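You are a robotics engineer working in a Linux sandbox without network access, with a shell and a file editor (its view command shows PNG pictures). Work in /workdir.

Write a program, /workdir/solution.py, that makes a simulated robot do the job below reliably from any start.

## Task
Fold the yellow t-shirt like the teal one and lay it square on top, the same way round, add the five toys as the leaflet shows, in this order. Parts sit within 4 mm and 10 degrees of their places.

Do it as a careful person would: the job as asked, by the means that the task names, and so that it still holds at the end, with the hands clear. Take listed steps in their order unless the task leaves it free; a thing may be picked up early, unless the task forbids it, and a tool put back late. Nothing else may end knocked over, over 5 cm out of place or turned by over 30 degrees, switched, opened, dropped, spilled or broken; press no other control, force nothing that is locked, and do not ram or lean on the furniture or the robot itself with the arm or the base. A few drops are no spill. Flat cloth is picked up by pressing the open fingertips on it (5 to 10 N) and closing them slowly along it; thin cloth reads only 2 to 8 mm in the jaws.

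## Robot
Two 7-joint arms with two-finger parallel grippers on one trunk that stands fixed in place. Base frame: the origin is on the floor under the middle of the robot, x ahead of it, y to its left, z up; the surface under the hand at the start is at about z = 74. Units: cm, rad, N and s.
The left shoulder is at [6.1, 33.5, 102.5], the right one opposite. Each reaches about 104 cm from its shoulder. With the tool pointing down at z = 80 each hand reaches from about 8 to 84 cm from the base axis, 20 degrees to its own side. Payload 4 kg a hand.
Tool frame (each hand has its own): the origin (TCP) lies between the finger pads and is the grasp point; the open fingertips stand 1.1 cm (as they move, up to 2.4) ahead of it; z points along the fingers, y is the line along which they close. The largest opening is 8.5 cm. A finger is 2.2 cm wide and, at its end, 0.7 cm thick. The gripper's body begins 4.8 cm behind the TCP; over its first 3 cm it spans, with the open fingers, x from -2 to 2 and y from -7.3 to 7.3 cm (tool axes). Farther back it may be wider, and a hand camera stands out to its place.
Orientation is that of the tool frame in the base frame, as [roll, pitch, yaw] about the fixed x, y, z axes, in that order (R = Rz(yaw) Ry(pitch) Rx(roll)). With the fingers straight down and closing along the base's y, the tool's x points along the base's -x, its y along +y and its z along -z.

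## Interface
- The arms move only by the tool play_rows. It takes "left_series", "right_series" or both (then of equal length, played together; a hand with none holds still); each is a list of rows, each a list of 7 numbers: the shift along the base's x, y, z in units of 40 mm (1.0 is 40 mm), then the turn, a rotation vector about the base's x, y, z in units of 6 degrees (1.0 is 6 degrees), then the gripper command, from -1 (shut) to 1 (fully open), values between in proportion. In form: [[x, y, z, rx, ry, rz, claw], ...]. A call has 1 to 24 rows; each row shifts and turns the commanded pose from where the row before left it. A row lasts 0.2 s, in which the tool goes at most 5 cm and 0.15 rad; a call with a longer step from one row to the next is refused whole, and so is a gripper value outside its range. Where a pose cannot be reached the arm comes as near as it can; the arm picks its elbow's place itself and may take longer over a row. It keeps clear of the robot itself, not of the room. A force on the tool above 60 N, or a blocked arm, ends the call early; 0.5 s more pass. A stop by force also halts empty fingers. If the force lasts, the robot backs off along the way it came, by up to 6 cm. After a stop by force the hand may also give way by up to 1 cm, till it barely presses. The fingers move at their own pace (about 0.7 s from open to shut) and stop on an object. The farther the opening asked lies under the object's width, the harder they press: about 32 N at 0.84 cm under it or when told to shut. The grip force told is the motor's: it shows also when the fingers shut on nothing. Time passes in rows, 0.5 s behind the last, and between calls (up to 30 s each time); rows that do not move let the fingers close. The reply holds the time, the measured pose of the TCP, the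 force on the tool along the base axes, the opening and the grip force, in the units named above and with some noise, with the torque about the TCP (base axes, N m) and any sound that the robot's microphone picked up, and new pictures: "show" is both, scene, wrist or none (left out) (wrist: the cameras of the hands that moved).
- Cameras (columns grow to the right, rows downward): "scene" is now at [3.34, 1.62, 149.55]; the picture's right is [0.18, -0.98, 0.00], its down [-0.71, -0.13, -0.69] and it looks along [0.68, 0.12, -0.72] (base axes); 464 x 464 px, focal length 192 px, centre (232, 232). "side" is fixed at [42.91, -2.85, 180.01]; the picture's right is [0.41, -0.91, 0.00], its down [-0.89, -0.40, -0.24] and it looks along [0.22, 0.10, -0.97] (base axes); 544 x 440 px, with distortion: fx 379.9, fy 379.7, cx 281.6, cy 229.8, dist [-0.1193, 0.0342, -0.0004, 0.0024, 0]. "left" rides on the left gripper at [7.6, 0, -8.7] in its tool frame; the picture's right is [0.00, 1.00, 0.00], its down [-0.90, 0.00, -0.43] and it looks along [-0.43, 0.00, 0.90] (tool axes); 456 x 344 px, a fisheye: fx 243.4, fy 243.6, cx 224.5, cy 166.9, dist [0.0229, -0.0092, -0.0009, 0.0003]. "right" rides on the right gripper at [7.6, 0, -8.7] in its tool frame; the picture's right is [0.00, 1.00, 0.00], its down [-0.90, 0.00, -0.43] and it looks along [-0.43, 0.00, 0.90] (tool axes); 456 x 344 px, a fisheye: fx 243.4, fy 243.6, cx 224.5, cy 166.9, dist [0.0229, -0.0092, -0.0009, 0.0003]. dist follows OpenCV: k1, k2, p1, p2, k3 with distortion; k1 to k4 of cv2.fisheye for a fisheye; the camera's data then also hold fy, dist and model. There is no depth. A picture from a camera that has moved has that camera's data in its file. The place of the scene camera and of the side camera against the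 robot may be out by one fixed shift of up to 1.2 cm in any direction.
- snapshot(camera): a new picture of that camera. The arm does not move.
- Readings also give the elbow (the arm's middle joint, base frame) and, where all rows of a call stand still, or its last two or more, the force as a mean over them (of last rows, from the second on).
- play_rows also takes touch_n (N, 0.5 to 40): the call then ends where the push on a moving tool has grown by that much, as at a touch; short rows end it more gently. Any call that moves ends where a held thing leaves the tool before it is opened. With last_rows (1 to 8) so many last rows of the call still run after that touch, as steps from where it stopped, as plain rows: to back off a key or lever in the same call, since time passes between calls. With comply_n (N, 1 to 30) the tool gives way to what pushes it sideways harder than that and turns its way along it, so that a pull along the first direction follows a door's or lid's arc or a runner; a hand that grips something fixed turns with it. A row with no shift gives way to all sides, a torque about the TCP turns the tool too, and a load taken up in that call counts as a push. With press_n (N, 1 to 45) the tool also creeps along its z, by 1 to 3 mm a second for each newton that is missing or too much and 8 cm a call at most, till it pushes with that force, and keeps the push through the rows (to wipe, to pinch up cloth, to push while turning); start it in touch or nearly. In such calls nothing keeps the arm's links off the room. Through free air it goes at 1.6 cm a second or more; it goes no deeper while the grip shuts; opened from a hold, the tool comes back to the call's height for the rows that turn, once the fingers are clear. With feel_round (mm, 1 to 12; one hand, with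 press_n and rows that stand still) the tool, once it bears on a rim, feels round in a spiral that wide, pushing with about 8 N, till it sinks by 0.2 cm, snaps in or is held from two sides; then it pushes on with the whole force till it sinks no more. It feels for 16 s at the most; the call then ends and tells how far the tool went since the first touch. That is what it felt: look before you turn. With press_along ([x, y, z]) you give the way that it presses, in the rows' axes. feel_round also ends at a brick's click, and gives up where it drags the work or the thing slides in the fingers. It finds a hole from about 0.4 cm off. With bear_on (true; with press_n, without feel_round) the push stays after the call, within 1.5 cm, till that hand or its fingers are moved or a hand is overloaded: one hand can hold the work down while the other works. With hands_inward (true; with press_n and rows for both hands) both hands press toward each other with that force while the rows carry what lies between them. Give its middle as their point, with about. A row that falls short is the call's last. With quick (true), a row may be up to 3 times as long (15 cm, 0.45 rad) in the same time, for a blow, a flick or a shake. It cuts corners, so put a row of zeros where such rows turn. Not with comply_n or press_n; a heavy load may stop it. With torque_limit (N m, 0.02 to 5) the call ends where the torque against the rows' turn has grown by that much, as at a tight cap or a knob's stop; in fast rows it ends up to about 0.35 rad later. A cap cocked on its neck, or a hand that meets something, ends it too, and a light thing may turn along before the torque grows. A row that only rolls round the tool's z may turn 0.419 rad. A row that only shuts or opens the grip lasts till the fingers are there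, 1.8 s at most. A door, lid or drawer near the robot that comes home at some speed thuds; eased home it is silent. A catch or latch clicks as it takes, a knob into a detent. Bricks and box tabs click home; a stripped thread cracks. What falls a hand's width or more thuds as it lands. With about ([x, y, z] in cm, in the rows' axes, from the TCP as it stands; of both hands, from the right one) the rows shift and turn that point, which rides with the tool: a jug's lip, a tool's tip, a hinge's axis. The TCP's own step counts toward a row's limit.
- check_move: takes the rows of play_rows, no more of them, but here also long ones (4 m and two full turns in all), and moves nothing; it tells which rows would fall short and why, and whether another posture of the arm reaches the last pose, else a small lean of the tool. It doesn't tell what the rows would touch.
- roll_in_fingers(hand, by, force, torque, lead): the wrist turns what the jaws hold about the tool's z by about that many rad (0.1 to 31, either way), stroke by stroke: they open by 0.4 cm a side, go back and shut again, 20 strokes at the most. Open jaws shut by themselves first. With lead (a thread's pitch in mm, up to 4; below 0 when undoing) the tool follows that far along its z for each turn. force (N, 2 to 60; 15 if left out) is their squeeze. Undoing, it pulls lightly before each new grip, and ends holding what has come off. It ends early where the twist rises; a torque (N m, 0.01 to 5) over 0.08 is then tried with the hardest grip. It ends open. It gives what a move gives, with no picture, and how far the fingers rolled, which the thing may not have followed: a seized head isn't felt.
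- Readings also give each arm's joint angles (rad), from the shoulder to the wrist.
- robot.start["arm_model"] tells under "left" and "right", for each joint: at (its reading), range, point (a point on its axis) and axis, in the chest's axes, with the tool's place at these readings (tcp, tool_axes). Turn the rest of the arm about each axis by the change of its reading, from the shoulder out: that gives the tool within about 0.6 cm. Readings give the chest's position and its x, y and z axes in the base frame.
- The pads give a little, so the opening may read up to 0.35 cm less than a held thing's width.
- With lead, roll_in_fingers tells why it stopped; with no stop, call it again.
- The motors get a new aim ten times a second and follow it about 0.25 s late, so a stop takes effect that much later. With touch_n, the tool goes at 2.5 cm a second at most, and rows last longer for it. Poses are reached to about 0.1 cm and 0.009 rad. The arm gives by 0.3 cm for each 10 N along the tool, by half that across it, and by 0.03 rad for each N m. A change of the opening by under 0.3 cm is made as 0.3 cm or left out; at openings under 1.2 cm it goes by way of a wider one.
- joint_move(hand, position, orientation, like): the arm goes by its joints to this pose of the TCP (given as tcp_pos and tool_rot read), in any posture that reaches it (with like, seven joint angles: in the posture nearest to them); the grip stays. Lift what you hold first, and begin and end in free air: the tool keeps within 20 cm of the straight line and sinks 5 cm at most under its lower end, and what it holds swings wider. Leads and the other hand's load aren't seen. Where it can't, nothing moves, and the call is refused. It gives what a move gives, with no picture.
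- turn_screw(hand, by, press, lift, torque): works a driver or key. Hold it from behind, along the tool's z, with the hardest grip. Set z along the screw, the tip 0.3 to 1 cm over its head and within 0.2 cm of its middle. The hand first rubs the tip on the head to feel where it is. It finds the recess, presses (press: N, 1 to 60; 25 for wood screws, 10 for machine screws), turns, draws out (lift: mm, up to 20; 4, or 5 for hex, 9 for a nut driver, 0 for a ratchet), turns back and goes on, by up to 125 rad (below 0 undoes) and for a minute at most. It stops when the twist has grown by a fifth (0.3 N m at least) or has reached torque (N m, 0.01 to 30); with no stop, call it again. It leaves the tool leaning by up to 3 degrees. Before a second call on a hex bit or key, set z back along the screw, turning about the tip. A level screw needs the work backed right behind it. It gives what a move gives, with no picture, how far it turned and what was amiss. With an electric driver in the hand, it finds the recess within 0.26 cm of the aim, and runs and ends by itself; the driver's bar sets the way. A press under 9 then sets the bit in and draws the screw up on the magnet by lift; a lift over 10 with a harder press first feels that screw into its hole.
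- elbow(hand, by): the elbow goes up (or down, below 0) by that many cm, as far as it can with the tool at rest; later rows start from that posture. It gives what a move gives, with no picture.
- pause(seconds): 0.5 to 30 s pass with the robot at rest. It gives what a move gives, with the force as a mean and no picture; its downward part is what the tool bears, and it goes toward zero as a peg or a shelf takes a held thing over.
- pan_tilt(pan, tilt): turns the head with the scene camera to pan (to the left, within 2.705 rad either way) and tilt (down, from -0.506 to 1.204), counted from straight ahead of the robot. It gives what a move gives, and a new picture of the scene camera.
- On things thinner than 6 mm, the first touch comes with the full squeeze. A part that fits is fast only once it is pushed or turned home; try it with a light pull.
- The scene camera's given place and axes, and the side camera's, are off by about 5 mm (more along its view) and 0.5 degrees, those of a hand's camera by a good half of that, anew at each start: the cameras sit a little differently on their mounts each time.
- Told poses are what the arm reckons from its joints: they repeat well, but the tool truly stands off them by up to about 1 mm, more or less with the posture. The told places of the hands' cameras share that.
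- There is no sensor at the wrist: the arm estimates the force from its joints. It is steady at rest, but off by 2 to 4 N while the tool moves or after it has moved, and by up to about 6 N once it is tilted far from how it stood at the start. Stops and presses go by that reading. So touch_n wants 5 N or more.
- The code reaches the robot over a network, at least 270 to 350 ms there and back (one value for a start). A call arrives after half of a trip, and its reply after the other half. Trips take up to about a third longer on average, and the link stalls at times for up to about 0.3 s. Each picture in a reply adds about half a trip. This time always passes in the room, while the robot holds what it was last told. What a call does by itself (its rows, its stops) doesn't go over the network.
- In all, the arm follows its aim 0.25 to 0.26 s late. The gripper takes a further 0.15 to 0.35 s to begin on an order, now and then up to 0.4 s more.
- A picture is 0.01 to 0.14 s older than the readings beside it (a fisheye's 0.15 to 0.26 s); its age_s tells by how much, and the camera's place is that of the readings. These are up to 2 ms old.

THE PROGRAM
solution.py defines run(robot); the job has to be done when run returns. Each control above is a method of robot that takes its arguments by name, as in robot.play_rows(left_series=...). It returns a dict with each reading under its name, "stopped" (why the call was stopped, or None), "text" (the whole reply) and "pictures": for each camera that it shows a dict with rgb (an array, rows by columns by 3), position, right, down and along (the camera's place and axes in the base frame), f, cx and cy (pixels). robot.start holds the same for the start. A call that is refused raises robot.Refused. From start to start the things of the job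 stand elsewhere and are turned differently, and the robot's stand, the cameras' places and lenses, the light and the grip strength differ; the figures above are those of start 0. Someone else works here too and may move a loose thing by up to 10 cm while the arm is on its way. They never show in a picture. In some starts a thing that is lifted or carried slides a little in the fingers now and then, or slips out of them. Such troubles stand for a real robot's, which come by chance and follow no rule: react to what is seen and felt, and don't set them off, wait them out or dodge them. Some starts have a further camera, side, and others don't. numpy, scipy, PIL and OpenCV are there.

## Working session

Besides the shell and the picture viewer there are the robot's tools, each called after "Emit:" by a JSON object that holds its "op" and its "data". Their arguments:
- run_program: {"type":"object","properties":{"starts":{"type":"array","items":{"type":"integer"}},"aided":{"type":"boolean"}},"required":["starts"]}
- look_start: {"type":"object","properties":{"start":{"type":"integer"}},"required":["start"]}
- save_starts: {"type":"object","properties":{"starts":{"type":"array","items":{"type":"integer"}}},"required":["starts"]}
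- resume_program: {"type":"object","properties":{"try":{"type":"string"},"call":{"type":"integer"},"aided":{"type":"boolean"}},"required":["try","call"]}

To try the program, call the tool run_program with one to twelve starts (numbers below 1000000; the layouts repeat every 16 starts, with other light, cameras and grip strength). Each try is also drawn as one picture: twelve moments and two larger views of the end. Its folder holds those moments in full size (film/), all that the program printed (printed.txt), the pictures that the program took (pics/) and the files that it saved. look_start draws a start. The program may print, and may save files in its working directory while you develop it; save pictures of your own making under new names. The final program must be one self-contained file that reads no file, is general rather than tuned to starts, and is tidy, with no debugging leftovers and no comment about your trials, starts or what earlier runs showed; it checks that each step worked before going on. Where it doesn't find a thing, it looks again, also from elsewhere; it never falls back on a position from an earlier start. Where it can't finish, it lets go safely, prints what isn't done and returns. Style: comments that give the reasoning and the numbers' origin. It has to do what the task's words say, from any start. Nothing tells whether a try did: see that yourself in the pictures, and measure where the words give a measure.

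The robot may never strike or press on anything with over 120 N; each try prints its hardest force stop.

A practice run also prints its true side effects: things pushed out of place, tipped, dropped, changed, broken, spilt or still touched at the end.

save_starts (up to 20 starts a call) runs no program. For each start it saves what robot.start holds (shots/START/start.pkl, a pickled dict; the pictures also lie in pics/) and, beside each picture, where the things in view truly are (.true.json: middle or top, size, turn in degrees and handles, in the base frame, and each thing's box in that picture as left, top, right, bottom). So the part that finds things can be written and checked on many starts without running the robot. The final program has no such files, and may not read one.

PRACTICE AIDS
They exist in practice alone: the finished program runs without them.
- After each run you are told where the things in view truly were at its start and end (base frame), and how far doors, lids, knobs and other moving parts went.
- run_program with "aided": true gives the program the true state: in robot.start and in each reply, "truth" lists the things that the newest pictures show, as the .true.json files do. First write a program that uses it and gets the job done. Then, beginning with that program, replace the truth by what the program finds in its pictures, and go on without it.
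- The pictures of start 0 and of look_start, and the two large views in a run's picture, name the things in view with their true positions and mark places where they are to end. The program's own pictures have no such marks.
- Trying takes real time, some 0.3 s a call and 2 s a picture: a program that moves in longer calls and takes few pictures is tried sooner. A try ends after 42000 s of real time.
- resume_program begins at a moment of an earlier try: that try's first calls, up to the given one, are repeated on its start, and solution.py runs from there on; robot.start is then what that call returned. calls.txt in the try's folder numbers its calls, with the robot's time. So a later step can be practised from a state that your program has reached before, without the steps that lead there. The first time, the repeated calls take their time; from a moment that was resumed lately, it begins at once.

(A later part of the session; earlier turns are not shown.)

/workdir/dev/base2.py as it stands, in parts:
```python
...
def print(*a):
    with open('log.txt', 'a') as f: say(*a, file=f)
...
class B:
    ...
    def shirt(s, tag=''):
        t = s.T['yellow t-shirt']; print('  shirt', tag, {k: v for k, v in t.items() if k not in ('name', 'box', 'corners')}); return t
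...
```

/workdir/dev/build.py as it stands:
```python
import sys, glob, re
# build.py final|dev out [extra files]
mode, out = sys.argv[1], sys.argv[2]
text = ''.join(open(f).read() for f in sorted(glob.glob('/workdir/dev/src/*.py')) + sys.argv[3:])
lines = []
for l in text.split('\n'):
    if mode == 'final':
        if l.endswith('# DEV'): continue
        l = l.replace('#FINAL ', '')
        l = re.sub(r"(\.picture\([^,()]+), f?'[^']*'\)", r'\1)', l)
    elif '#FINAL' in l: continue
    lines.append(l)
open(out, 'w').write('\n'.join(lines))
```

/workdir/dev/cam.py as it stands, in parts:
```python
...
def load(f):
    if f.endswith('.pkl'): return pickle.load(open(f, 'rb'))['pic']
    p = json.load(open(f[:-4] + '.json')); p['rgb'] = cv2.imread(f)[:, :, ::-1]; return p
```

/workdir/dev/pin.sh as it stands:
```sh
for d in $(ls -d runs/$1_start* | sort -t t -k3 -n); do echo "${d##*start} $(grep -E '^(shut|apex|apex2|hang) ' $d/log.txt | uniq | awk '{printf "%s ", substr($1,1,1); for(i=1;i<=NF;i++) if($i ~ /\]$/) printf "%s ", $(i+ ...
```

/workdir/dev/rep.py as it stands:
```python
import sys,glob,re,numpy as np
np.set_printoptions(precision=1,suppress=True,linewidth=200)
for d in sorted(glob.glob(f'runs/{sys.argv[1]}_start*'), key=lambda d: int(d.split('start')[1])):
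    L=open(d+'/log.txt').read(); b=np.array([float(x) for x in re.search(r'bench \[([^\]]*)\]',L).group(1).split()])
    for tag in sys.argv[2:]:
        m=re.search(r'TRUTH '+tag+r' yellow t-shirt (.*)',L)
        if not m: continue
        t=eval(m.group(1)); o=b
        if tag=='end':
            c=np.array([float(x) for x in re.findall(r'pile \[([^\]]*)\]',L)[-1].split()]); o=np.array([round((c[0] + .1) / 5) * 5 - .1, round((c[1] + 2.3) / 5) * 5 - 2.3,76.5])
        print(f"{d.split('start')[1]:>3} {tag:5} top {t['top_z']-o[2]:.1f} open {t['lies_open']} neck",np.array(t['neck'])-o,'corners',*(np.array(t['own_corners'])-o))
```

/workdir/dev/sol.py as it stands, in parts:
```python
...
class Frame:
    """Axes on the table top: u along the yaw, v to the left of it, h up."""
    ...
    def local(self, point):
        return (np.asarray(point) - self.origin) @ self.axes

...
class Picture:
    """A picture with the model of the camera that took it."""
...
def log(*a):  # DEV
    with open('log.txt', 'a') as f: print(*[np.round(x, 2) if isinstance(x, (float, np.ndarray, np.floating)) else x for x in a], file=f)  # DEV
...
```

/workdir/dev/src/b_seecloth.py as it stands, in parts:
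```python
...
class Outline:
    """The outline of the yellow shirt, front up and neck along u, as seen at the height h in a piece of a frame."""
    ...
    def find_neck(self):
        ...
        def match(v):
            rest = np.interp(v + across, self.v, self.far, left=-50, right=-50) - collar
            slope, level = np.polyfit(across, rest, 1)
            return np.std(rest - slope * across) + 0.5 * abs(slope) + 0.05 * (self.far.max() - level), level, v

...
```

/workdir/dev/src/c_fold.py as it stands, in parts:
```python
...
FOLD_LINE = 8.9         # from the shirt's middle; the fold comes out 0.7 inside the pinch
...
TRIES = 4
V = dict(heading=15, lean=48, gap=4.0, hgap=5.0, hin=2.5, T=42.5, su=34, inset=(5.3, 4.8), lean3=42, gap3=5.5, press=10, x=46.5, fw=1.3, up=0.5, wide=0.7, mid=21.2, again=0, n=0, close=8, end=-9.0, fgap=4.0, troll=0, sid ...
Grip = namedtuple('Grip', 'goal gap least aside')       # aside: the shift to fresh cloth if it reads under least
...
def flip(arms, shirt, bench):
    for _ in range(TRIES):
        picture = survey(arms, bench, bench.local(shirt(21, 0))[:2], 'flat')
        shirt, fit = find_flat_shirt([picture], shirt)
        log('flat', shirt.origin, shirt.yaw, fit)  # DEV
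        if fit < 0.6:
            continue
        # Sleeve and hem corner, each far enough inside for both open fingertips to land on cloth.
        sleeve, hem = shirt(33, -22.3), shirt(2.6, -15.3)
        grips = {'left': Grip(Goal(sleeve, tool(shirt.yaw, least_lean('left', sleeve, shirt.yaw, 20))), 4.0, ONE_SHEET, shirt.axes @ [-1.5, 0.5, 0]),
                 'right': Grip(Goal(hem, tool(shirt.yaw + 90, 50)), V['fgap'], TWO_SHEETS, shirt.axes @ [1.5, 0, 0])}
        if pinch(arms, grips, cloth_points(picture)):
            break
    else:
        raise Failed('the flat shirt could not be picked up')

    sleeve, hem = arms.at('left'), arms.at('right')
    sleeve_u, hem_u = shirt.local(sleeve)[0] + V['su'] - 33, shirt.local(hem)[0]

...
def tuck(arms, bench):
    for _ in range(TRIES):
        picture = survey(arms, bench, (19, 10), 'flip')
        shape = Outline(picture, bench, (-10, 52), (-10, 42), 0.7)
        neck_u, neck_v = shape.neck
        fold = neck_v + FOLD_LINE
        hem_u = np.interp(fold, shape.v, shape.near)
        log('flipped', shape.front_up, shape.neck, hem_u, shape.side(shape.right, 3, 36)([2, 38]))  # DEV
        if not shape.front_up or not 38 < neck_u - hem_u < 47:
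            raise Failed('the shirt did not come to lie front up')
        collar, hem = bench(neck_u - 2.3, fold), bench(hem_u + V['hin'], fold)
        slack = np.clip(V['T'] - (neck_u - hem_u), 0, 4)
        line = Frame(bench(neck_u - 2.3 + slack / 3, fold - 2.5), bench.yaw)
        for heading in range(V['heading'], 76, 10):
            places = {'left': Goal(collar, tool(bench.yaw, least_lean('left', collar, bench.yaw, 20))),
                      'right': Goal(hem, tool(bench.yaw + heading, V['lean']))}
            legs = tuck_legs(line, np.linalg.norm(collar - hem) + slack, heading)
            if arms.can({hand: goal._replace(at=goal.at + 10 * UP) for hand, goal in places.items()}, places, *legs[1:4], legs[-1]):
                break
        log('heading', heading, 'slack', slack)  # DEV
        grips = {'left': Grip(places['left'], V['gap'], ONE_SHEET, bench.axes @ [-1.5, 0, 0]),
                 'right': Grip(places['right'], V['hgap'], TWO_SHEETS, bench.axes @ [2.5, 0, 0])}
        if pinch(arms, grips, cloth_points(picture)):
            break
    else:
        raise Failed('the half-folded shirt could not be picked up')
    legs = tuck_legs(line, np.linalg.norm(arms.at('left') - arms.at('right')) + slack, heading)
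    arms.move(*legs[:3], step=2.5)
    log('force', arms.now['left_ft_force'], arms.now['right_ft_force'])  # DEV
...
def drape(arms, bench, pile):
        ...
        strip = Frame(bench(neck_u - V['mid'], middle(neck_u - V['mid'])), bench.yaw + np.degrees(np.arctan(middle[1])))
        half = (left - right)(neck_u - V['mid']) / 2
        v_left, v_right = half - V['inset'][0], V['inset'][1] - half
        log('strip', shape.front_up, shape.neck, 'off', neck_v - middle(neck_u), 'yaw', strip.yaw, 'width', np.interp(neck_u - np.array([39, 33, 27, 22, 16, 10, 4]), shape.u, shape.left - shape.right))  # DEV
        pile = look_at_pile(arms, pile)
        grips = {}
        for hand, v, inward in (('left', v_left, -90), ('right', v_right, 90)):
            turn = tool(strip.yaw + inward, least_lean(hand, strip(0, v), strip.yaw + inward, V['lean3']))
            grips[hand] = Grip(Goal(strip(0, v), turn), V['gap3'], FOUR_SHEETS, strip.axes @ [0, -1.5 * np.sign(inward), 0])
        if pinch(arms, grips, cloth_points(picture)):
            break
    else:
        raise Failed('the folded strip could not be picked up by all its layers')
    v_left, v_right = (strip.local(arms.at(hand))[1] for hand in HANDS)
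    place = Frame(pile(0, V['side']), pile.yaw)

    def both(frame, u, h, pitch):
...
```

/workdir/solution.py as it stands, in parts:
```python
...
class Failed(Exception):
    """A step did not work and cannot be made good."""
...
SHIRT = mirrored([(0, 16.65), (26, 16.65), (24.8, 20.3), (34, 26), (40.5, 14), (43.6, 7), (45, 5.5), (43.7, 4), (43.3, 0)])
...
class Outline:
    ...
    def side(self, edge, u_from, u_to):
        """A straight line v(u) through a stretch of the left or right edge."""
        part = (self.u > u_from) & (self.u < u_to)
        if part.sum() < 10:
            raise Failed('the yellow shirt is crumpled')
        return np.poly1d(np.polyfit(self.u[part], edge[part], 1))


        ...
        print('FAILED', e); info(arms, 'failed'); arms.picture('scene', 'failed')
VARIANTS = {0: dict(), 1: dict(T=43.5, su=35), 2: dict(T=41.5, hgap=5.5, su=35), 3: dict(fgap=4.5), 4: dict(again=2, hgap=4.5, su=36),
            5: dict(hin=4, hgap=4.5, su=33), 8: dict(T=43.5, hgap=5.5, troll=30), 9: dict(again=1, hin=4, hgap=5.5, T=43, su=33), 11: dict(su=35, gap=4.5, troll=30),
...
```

```bash
cd /workdir; python dev/stage.py 012 end_right pile 6; python dev/stage.py 012 tuck_left table 6; python dev/stage.py 012 flip_left table 6; python dev/rep.py 012 end tuck; grep -H -E "strip|short|stopped|refused" runs/012_start*/log.txt | sed 's/runs.012_//; s/.log.txt//'; bash dev/pin.sh 012; grep -H force runs/012_start*/log.txt | sed 's/runs.012_//; s/.log.txt//' | paste - - | cut -c1-200
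```

```text
  0 end   top 3.6 open 0.29 neck [9.3 2.1 0.2] corners [6.5 0.3 0.8] [ 7.1 -8.   0.8] [ 2.6 -1.2  0.6] [ 6.2 -3.5  1.1]
  0 tuck  top 2.1 open 0.52 neck [39.9  7.1  0.2] corners [0.1 4.2 0.2] [-3.9  0.7 -0.1] [29.1 10.7  0.1] [34.1 -0.3  0.6]
  1 end   top 4.2 open 0.31 neck [9.6 0.6 0.1] corners [6.1 1.3 0.8] [ 6.4 -7.7  0.4] [ 2.5 -0.9  0.5] [ 6.7 -2.6  0.9]
  1 tuck  top 2.2 open 0.53 neck [41.1  7.5  0.2] corners [1.3 5.6 0.1] [-2.5  1.8  0.2] [30.3 10.4  0.1] [35.6  0.4  0.5]
  3 end   top 3.9 open 0.32 neck [10.5  0.6  0.1] corners [6.2 3.3 0.8] [ 6.2 -8.   1.3] [ 3.6 -2.5  0.8] [ 6.  -0.6  0.5]
  3 tuck  top 2.4 open 0.55 neck [41.4  7.9  0.2] corners [1.2 7.9 0.1] [-2.3 -0.1  0.1] [30.7 10.9  0.1] [35.1  2.7  0.9]
  4 end   top 3.7 open 0.31 neck [9.9 0.7 0.1] corners [6.6 1.6 1.4] [ 5.5 -8.1  1.1] [3.8 0.2 1. ] [ 5.4 -3.1  0.5]
  4 tuck  top 2.1 open 0.54 neck [39.4  8.4  0.2] corners [-1.2  9.3  0.2] [-4.   1.3  0.1] [29.5 12.9  0.1] [32.8  2.3  0.5]
  5 end   top 3.5 open 0.29 neck [10.   0.6  0.1] corners [8.6 4.6 0.9] [ 7.6 -3.8  1.6] [3.7 2.5 0.6] [ 4.7 -1.   1.1]
  5 tuck  top 2.5 open 0.51 neck [41.2  7.8  0.2] corners [-0.7 10.4  0.2] [-1.5  7.1  0.2] [32.7 13.6  0.1] [32.5  3.3  0.6]
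  8 end   top 3.9 open 0.31 neck [9.8 0.7 0.1] corners [5.5 1.7 0.8] [ 3.  -9.1  1.9] [ 2.9 -3.2  0.6] [ 6.2 -0.9  0.7]
  8 tuck  top 3.6 open 0.56 neck [39.8 10.   0.2] corners [0.1 7.6 0.1] [-3.2  1.6  0.2] [29.7 11.1  0.1] [33.6  4.3  0.5]
  9 end   top 3.7 open 0.31 neck [11.   1.5  0.4] corners [ 5.3 -0.3  0.9] [ 9.5 -6.3  0.1] [-0.2  1.8  0.9] [ 8.8 -1.2  0.5]
  9 tuck  top 2.3 open 0.56 neck [39.2  7.7  0.2] corners [1.3 3.9 0.1] [-5.5 -0.9  1.3] [26.3  9.4  0.1] [35.9  2.5  0.1]
 11 end   top 3.9 open 0.29 neck [9.8 0.  0.1] corners [6.5 3.5 0.7] [ 7.3 -3.7  2.5] [4.9 0.9 1.3] [ 5.2 -3.2  3.1]
 11 tuck  top 2.3 open 0.52 neck [39.9  9.5  0.2] corners [-2.6 10.3  0.2] [-3.1  5.1  0.1] [31.1 13.9  0.1] [32.3  3.3  0.5]
 12 end   top 3.8 open 0.28 neck [9.5 1.  0.1] corners [5.9 4.7 0.7] [ 7.5 -4.9  1.8] [2.8 3.1 1.7] [ 5.9 -2.1  1.9]
 12 tuck  top 2.2 open 0.52 neck [39.9  8.3  0.2] corners [-1.   9.8  0.2] [-3.2  3.   0.2] [29.8 14.5  0.1] [32.8  2.   0.6]
 13 end   top 4.6 open 0.29 neck [ 9.3 -2.7  0.1] corners [8.  6.  0.4] [ 4.8 -5.5  1. ] [3.9 2.  0.5] [ 6.4 -0.3  0.8]
 13 tuck  top 2.9 open 0.53 neck [40.2  7.9  0.2] corners [-1.2 12.3  0.2] [-2.8  2.2  0.2] [30.7 15.4  0.1] [31.9  4.1  0.5]
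 14 end   top 3.6 open 0.31 neck [10.6 -0.9  0.1] corners [7.3 4.4 0.8] [ 8.1 -7.6  1.7] [4.2 0.8 0.6] [ 6.  -1.3  1. ]
 14 tuck  top 2.7 open 0.55 neck [40.3  7.7  0.2] corners [-1.5 10.2  0.2] [-2.7  1.9  0.2] [30.7 12.7  0.1] [32.6  3.4  0.5]
start0:strip True [39.96  7.  ] off 1.05 yaw 0.01 width [17.2  17.8  17.8  17.64 17.8  17.96 18.4 ]
start1:strip True [40.58  7.4 ] off 1.25 yaw 0.41 width [17.  17.6 17.8 17.8 18.  18.2 18.2]
start11:strip True [39.15  9.8 ] off 0.74 yaw 1.27 width [17.4  17.55 17.8  17.8  17.6  17.8  18.2 ]
start12:strip True [39.57  8.6 ] off 0.06 yaw 0.88 width [18.   18.   17.63 17.4  17.2  17.2  17.4 ]
start13:strip True [39.78  8.2 ] off -0.93 yaw 1.02 width [20.   19.02 18.4  17.2  16.8  17.6  17.8 ]
start14:strip True [39.43  7.8 ] off 0.12 yaw 0.67 width [18.57 19.   18.8  18.4  17.8  18.   18.2 ]
start3:strip True [40.88  8.  ] off 0.37 yaw 0.96 width [19.   19.2  19.   18.92 18.6  18.8  19.2 ]
start4:strip True [38.98  8.2 ] off 0.24 yaw -0.29 width [18.8 18.8 18.6 18.4 18.  18.2 18.2]
start5:strip True [41.19  7.8 ] off 0.29 yaw -1.11 width [16.6  17.19 17.2  17.6  17.4  17.8  18.  ]
start8:strip True [39.41 10.  ] off 1.42 yaw 3.11 width [17.4  18.   18.61 18.8  19.   19.2  19.2 ]
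start9:strip True [38.23  7.8 ] off 0.62 yaw 1.34 width [17.4  18.   18.63 18.6  18.4  18.6  18.97]
0 s 0.43 0.24 | s 0.43 0.68 | a 0.36 0.32 | s 0.48 0.29 | a 0.4 0.29 | s 0.84 0.76 | h 0.76 0.43 |  flipped True [39.2  7.2] -0.1 [ 0.24 -1.9 ] heading 15 slack 3.2 
1 s 0.4 0.4 | a 0.36 0.36 | s 0.53 0.61 | a 0.48 0.32 | s 0.8 0.44 | s 0.8 0.76 | h 0.71 0.67 |  flipped True [40.87  6.8 ] 1.0 [-0.01 -0.97] heading 15 slack 3.63 
2 s 0.29 0.19 | s 0.29 0.67 | a 0.29 0.35 |  flipped True [38.53 10.8 ] 1.2 [-1.86 -0.78] 
3 s 0.43 0.51 | a 0.27 0.27 | s 0.35 0.35 | a 0.35 0.35 | s 0.66 0.59 | h 0.62 0.35 |  flipped True [40.83  8.  ] -0.0 [ 0.88 -1.03] heading 25 slack 1.67 
4 s 0.58 0.32 | a 0.32 0.32 | s 0.35 0.32 | s 0.35 0.64 | a 0.35 0.35 | s 0.64 0.8 | h 0.61 0.35 |  flipped True [38.88  8.6 ] 0.2 [-0.82  0.38] heading 15 slack 3.82 
5 s 0.28 0.28 | a 0.28 0.28 | s 0.33 0.28 | a 0.33 0.28 | s 0.8 0.75 | h 0.47 0.68 |  flipped True [41.   8.4] -0.2 [ 0.24 -1.23] heading 15 slack 1.3 
8 s 0.35 0.2 | s 0.35 0.41 | a 0.35 0.41 | s 0.52 0.29 | a 0.32 0.29 | s 0.84 0.41 | s 0.84 0.84 | h 0.75 0.81 |  flipped True [40.45  8.2 ] 0.4 [-1.   -1.17] heading 15 slack 3.45 
9 s 0.34 0.65 | s 0.34 0.34 | a 0.34 0.3 | s 0.53 0.34 | a 0.3 0.3 | s 0.87 0.76 | h 0.8 0.42 |  flipped True [38.62  8.  ] -0.8 [-0.33 -1.81] heading 15 slack 3.58 
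11 s 0.19 0.45 | a 0.19 0.38 | s 0.48 0.29 | a 0.45 0.29 | s 0.8 0.61 | h 0.67 0.58 |  flipped True [38.23  9.2 ] -0.6 [ 0.52 -0.22] heading 15 slack 3.67 
12 s 0.47 0.45 | a 0.4 0.28 | s 0.53 0.53 | a 0.47 0.33 | s 0.8 0.72 | h 0.68 0.65 |  flipped True [39.69  8.4 ] -0.2 [-1.1   1.15] heading 25 slack 2.61 
13 s 0.33 0.33 | a 0.3 0.33 | s 0.41 0.3 | a 0.41 0.3 | s 0.78 0.78 | s 0.78 0.89 | h 0.63 0.85 |  flipped True [40.36  9.2 ] -0.6 [-1.45 -0.59] heading 35 slack 1.54 
14 s 0.37 0.48 | a 0.37 0.41 | s 0.48 0.48 | a 0.44 0.31 | s 0.75 0.88 | h 0.65 0.48 |  flipped True [38.53  8.4 ] -0.2 [-0.85  0.77] heading 15 slack 4.0 
start0:force [-0.4, -0.7, 1.3] [3.9, 0.2, -0.1]	start0:force [0.3, -1.2, 2.1] [2.4, -0.3, 1.8]
start1:force [-2.1, 1.0, 0.3] [1.7, -1.0, -1.0]	start1:force [-2.8, 1.5, -0.2] [2.4, -0.5, 0.8]
start11:force [-2.6, -0.8, -1.1] [0.4, -0.2, 0.7]	start11:force [0.6, -0.3, -0.4] [-3.5, -0.7, -0.6]
start12:force [-2.2, -0.8, -2.4] [2.1, 0.9, -0.3]	start12:force [-1.8, 1.9, -1.6] [-2.4, 2.7, 3.4]
start13:force [-1.0, 0.4, 0.0] [-2.9, 0.1, 0.5]	start13:force [-0.8, 0.1, 1.3] [-1.3, 1.5, 0.8]
start14:force [-2.0, -1.0, -0.3] [1.8, 0.5, -1.8]	start14:force [-2.6, -1.6, -1.9] [3.6, 0.6, 0.2]
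start2:force [-0.9, 0.8, -4.7] [3.9, 2.5, 0.7]	start3:force [0.8, 0.8, 1.2] [3.3, 1.8, -2.7]
start3:force [-0.4, 1.6, -0.3] [2.6, 0.7, -1.2]	start4:force [-3.5, 1.3, -1.1] [6.4, -1.1, 0.9]
start4:force [-3.1, 0.9, -0.6] [1.8, 1.1, -0.9]	start5:force [-1.7, 2.7, -2.0] [-0.4, 1.8, -1.7]
start5:force [-2.0, 2.5, -1.4] [-0.5, -0.9, -2.8]	start8:force [-0.9, 0.8, -2.6] [0.1, -0.4, 0.4]
start8:force [-3.5, 1.0, -1.5] [-1.7, 0.9, 0.9]	start9:force [-1.6, 1.0, -0.9] [1.0, -0.4, 0.5]
start9:force [-1.0, 0.1, -0.6] [2.9, 0.8, 0.9]	
```

View /workdir/view/end_right.png

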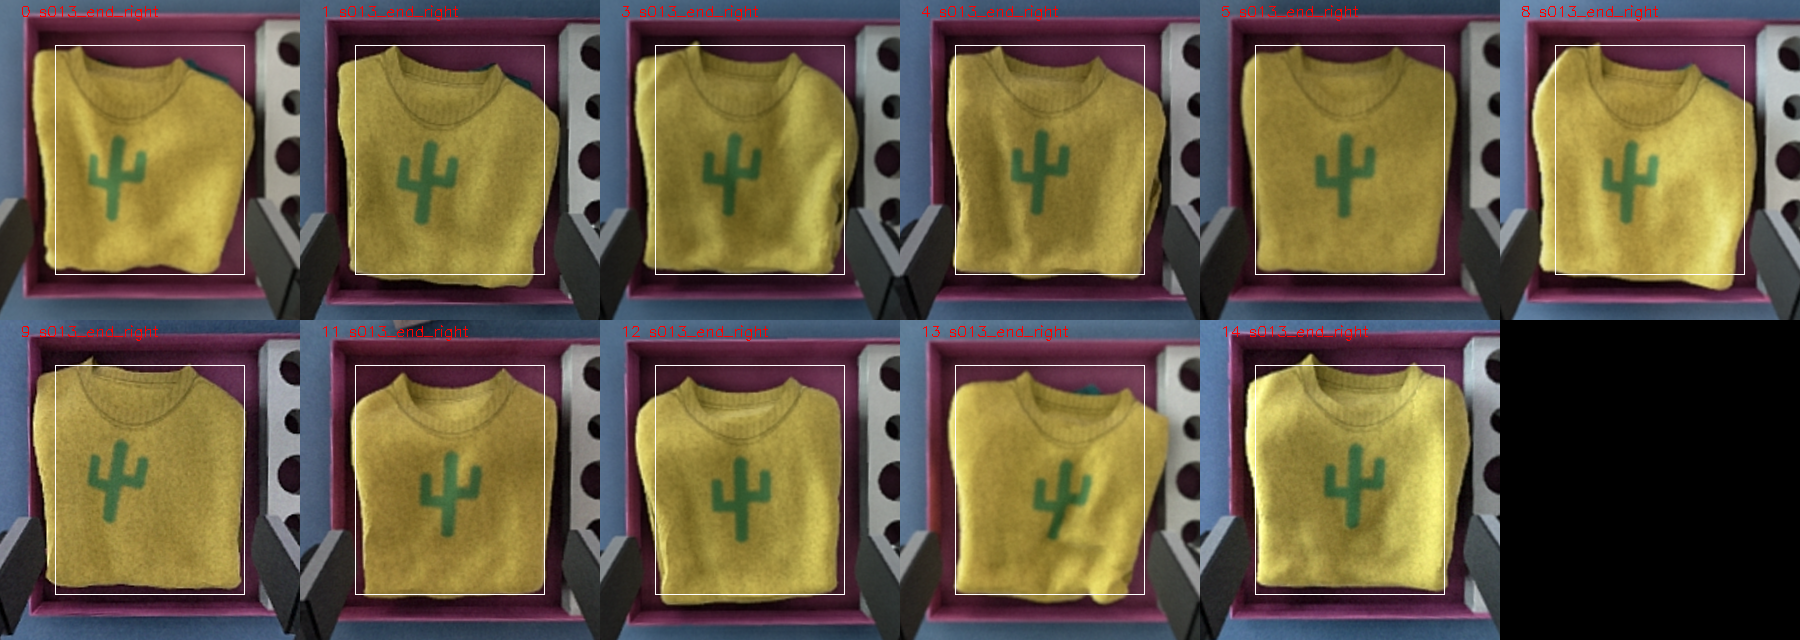

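View /workdir/view/tuck_left.png

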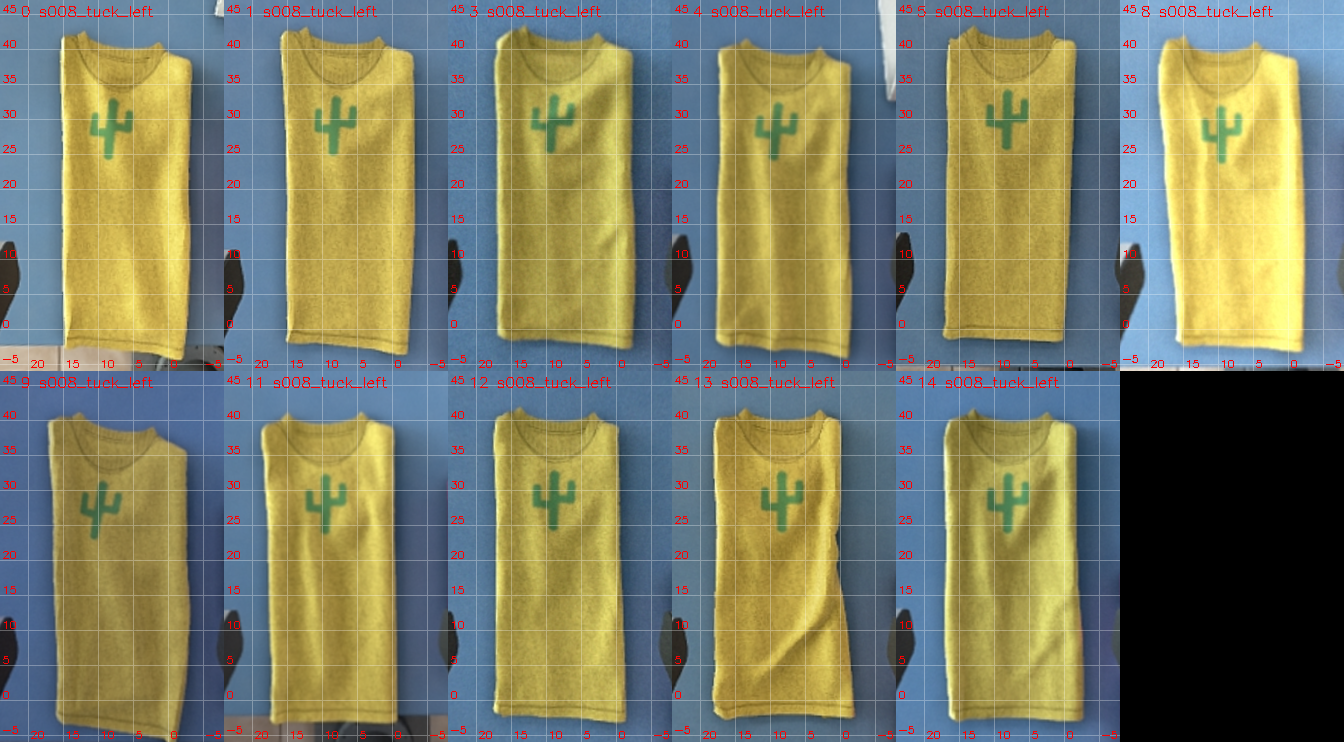

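View /workdir/view/flip_left.png

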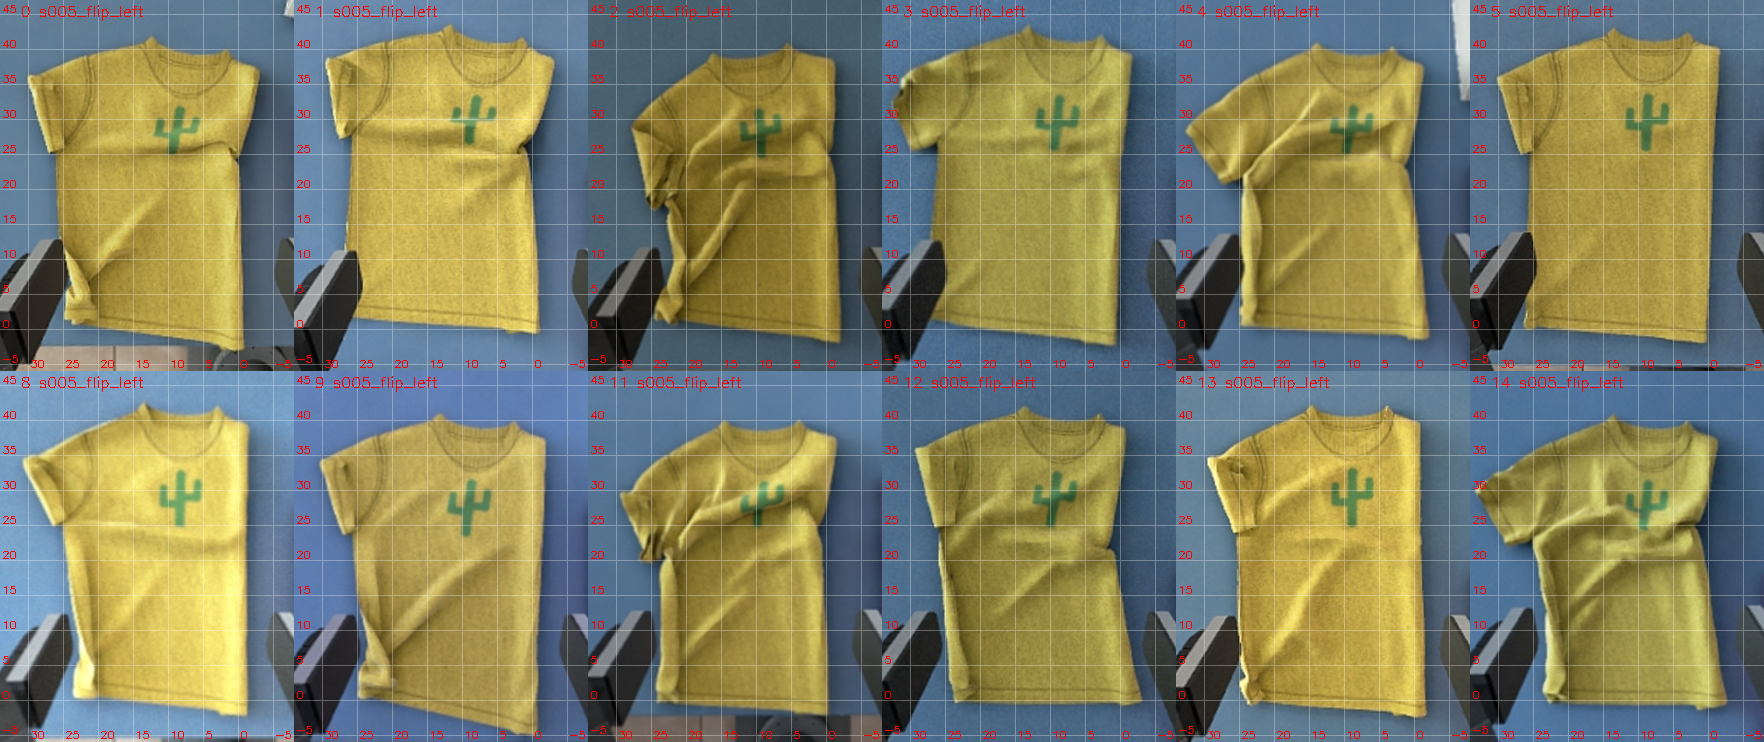

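```bash
cd /workdir
cat > dev/t_neck.py <<'E'
import sys,glob,pickle,re,os,numpy as np
os.system('python dev/build.py dev dev/sol.py'); sys.path.insert(0,'dev')
from sol import *
for pat in ('flip','tuck'):
    E=[]
    for f in sorted(glob.glob(f'runs/01[0-9]_start*/s*_{pat}_left.pkl')):
        d=pickle.load(open(f,'rb')); L=open(os.path.dirname(f)+'/log.txt').read()
        b=Frame([float(x) for x in re.search(r'bench \[([^\]]*)\]',L).group(1).split()])
        t=[t for t in d['truth'] or [] if t['name']=='yellow t-shirt']
        if not t: continue
        s=Outline(Picture(d['pic']),b,(-10,52),(-10,42),0.7)
        e=s.neck-b.local(t[0]['neck'])[:2]; E.append(e)
        if abs(e[1])>0.6: print(f,e.round(2))
    E=np.array(E); print(pat,len(E),E.mean(0).round(2),E.std(0).round(2))
E
python dev/t_neck.py; sed -i 's/+ 0.5 \* abs(slope) + 0.05/+ 0.1 * abs(slope) + 0.05/' dev/src/b_seecloth.py; python dev/t_neck.py
```

```text
flip 36 [-0.48  0.04] [0.35 0.23]
tuck 34 [-0.46  0.08] [0.35 0.21]
flip 36 [-0.48  0.03] [0.35 0.24]
tuck 34 [-0.46  0.07] [0.35 0.21]
```

```bash
cd /workdir && python - <<'E'
p='dev/src/c_fold.py'; s=open(p).read()
a=s.index("        neck_u, neck_v = shape.neck\n        fold = neck_v"); b=s.index("        for heading in range(V['heading']")
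s=s[:a]+'''        neck_u, neck_v = shape.neck
        # The shirt may lie askew, so at the hem the fold line goes by the side seam, unless that is curled in.
        fold = neck_v + FOLD_LINE
        hem_v = np.clip(shape.side(shape.left, 13, 21)(17) - (SHIRT[0, 1] - FOLD_LINE), fold - 0.5, fold + 3)
        hem_u = np.interp(hem_v, shape.v, shape.near)
        log('flipped', shape.front_up, shape.neck, hem_u, hem_v - fold, shape.side(shape.right, 3, 36)([2, 38]))  # DEV
        if not shape.front_up or not 35 < neck_u - hem_u < 47:
            raise Failed('the shirt did not come to lie front up')
        collar, hem = bench(neck_u - 2.3, fold), bench(hem_u + V['hin'], hem_v)
        # Pulled taut, the fold comes out straight. It is laid level with the first fold, or the strip would be skew.
        slack = np.clip(V['T'] - (neck_u - hem_u), 0, 5)
        first = shape.side(shape.right, 3, 36)
        ends = np.interp(first(2) + 2, shape.v, shape.near), np.interp(first(38) + 2, shape.v, shape.far)
        collar_u = np.clip(np.mean(ends) + V['T'] / 2 - V['du'], neck_u - 4.3, neck_u + 0.7)
        line = Frame(bench(collar_u, fold - 2.5), bench.yaw + np.degrees((fold - hem_v) / 38))
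        log('shift', collar_u - neck_u + 2.3, line.yaw)  # DEV
'''+s[b:]
s=s.replace("shirt(2.6, -15.3)","shirt(V['fu'], -15.3)")
s=s.replace("hgap=5.0, hin=2.5, T=42.5, su=34, inset=(5.3, 4.8)","hgap=4.7, hin=3, T=42.5, du=1.8, su=32.5, fu=3.3, inset=(5.0, 4.5)").replace("fw=1.3, up=0.5, wide=0.7","fw=0.5, up=-0.3, wide=0").replace("fgap=4.0","fgap=4.5").replace("side=0.4","side=0.2").replace("mid=21.2","mid=21.3")
s=s.replace("TWO_SHEETS, shirt.axes @ [1.5, 0, 0])","TWO_SHEETS, shirt.axes @ [0.3, 0.8, 0])")
s=s.replace("strip.axes @ [0, -1.5 * np.sign(inward), 0]","strip.axes @ [0, -1.0 * np.sign(inward), 0]")
open(p,'w').write(s)
E
cat > dev/x_var.py <<'E'
VARIANTS = {0: dict(), 1: dict(su=31.5), 2: dict(su=33), 3: dict(su=32, inset=(5.0, 4.0)), 4: dict(fw=0, up=-1, wide=-0.7),
            6: dict(su=32, fw=0, up=-1), 7: dict(su=32, fu=2.6), 9: dict(fw=1, up=-1, wide=-1), 10: dict(su=31.5, inset=(5.5, 5)),
            13: dict(su=32, T=43), 14: dict(su=32, hin=4), 15: dict(su=33, fw=0, up=0.5, wide=-0.5)}
E
python dev/build.py dev solution.py dev/x_fold.py dev/x_var.py && python dev/mock.py | grep -E "flipped|shift|heading|TRUTH end" | cut -c1-150
```

```text
9 {'heading': 15, 'lean': 48, 'gap': 4.0, 'hgap': 4.7, 'hin': 3, 'T': 42.5, 'du': 1.8, 'su': 32.5, 'fu': 3.3, 'inset': (5.0, 4.5), 'lean3': 42, 'gap3'
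flipped True [36.53  5.8 ] -2.8 -0.16 [-1.1  -2.54]
shift 2.25 0.24
heading 15 slack 3.17
   TRUTH end yellow t-shirt {'centre': [73.8, 36.0, 74.2], 'top_z': 74.8, 'own_corners': [[50.2, 20.0, 74.2], [51.1, 53.3, 74.2], [86.0, 60.9, 74.3], 
```

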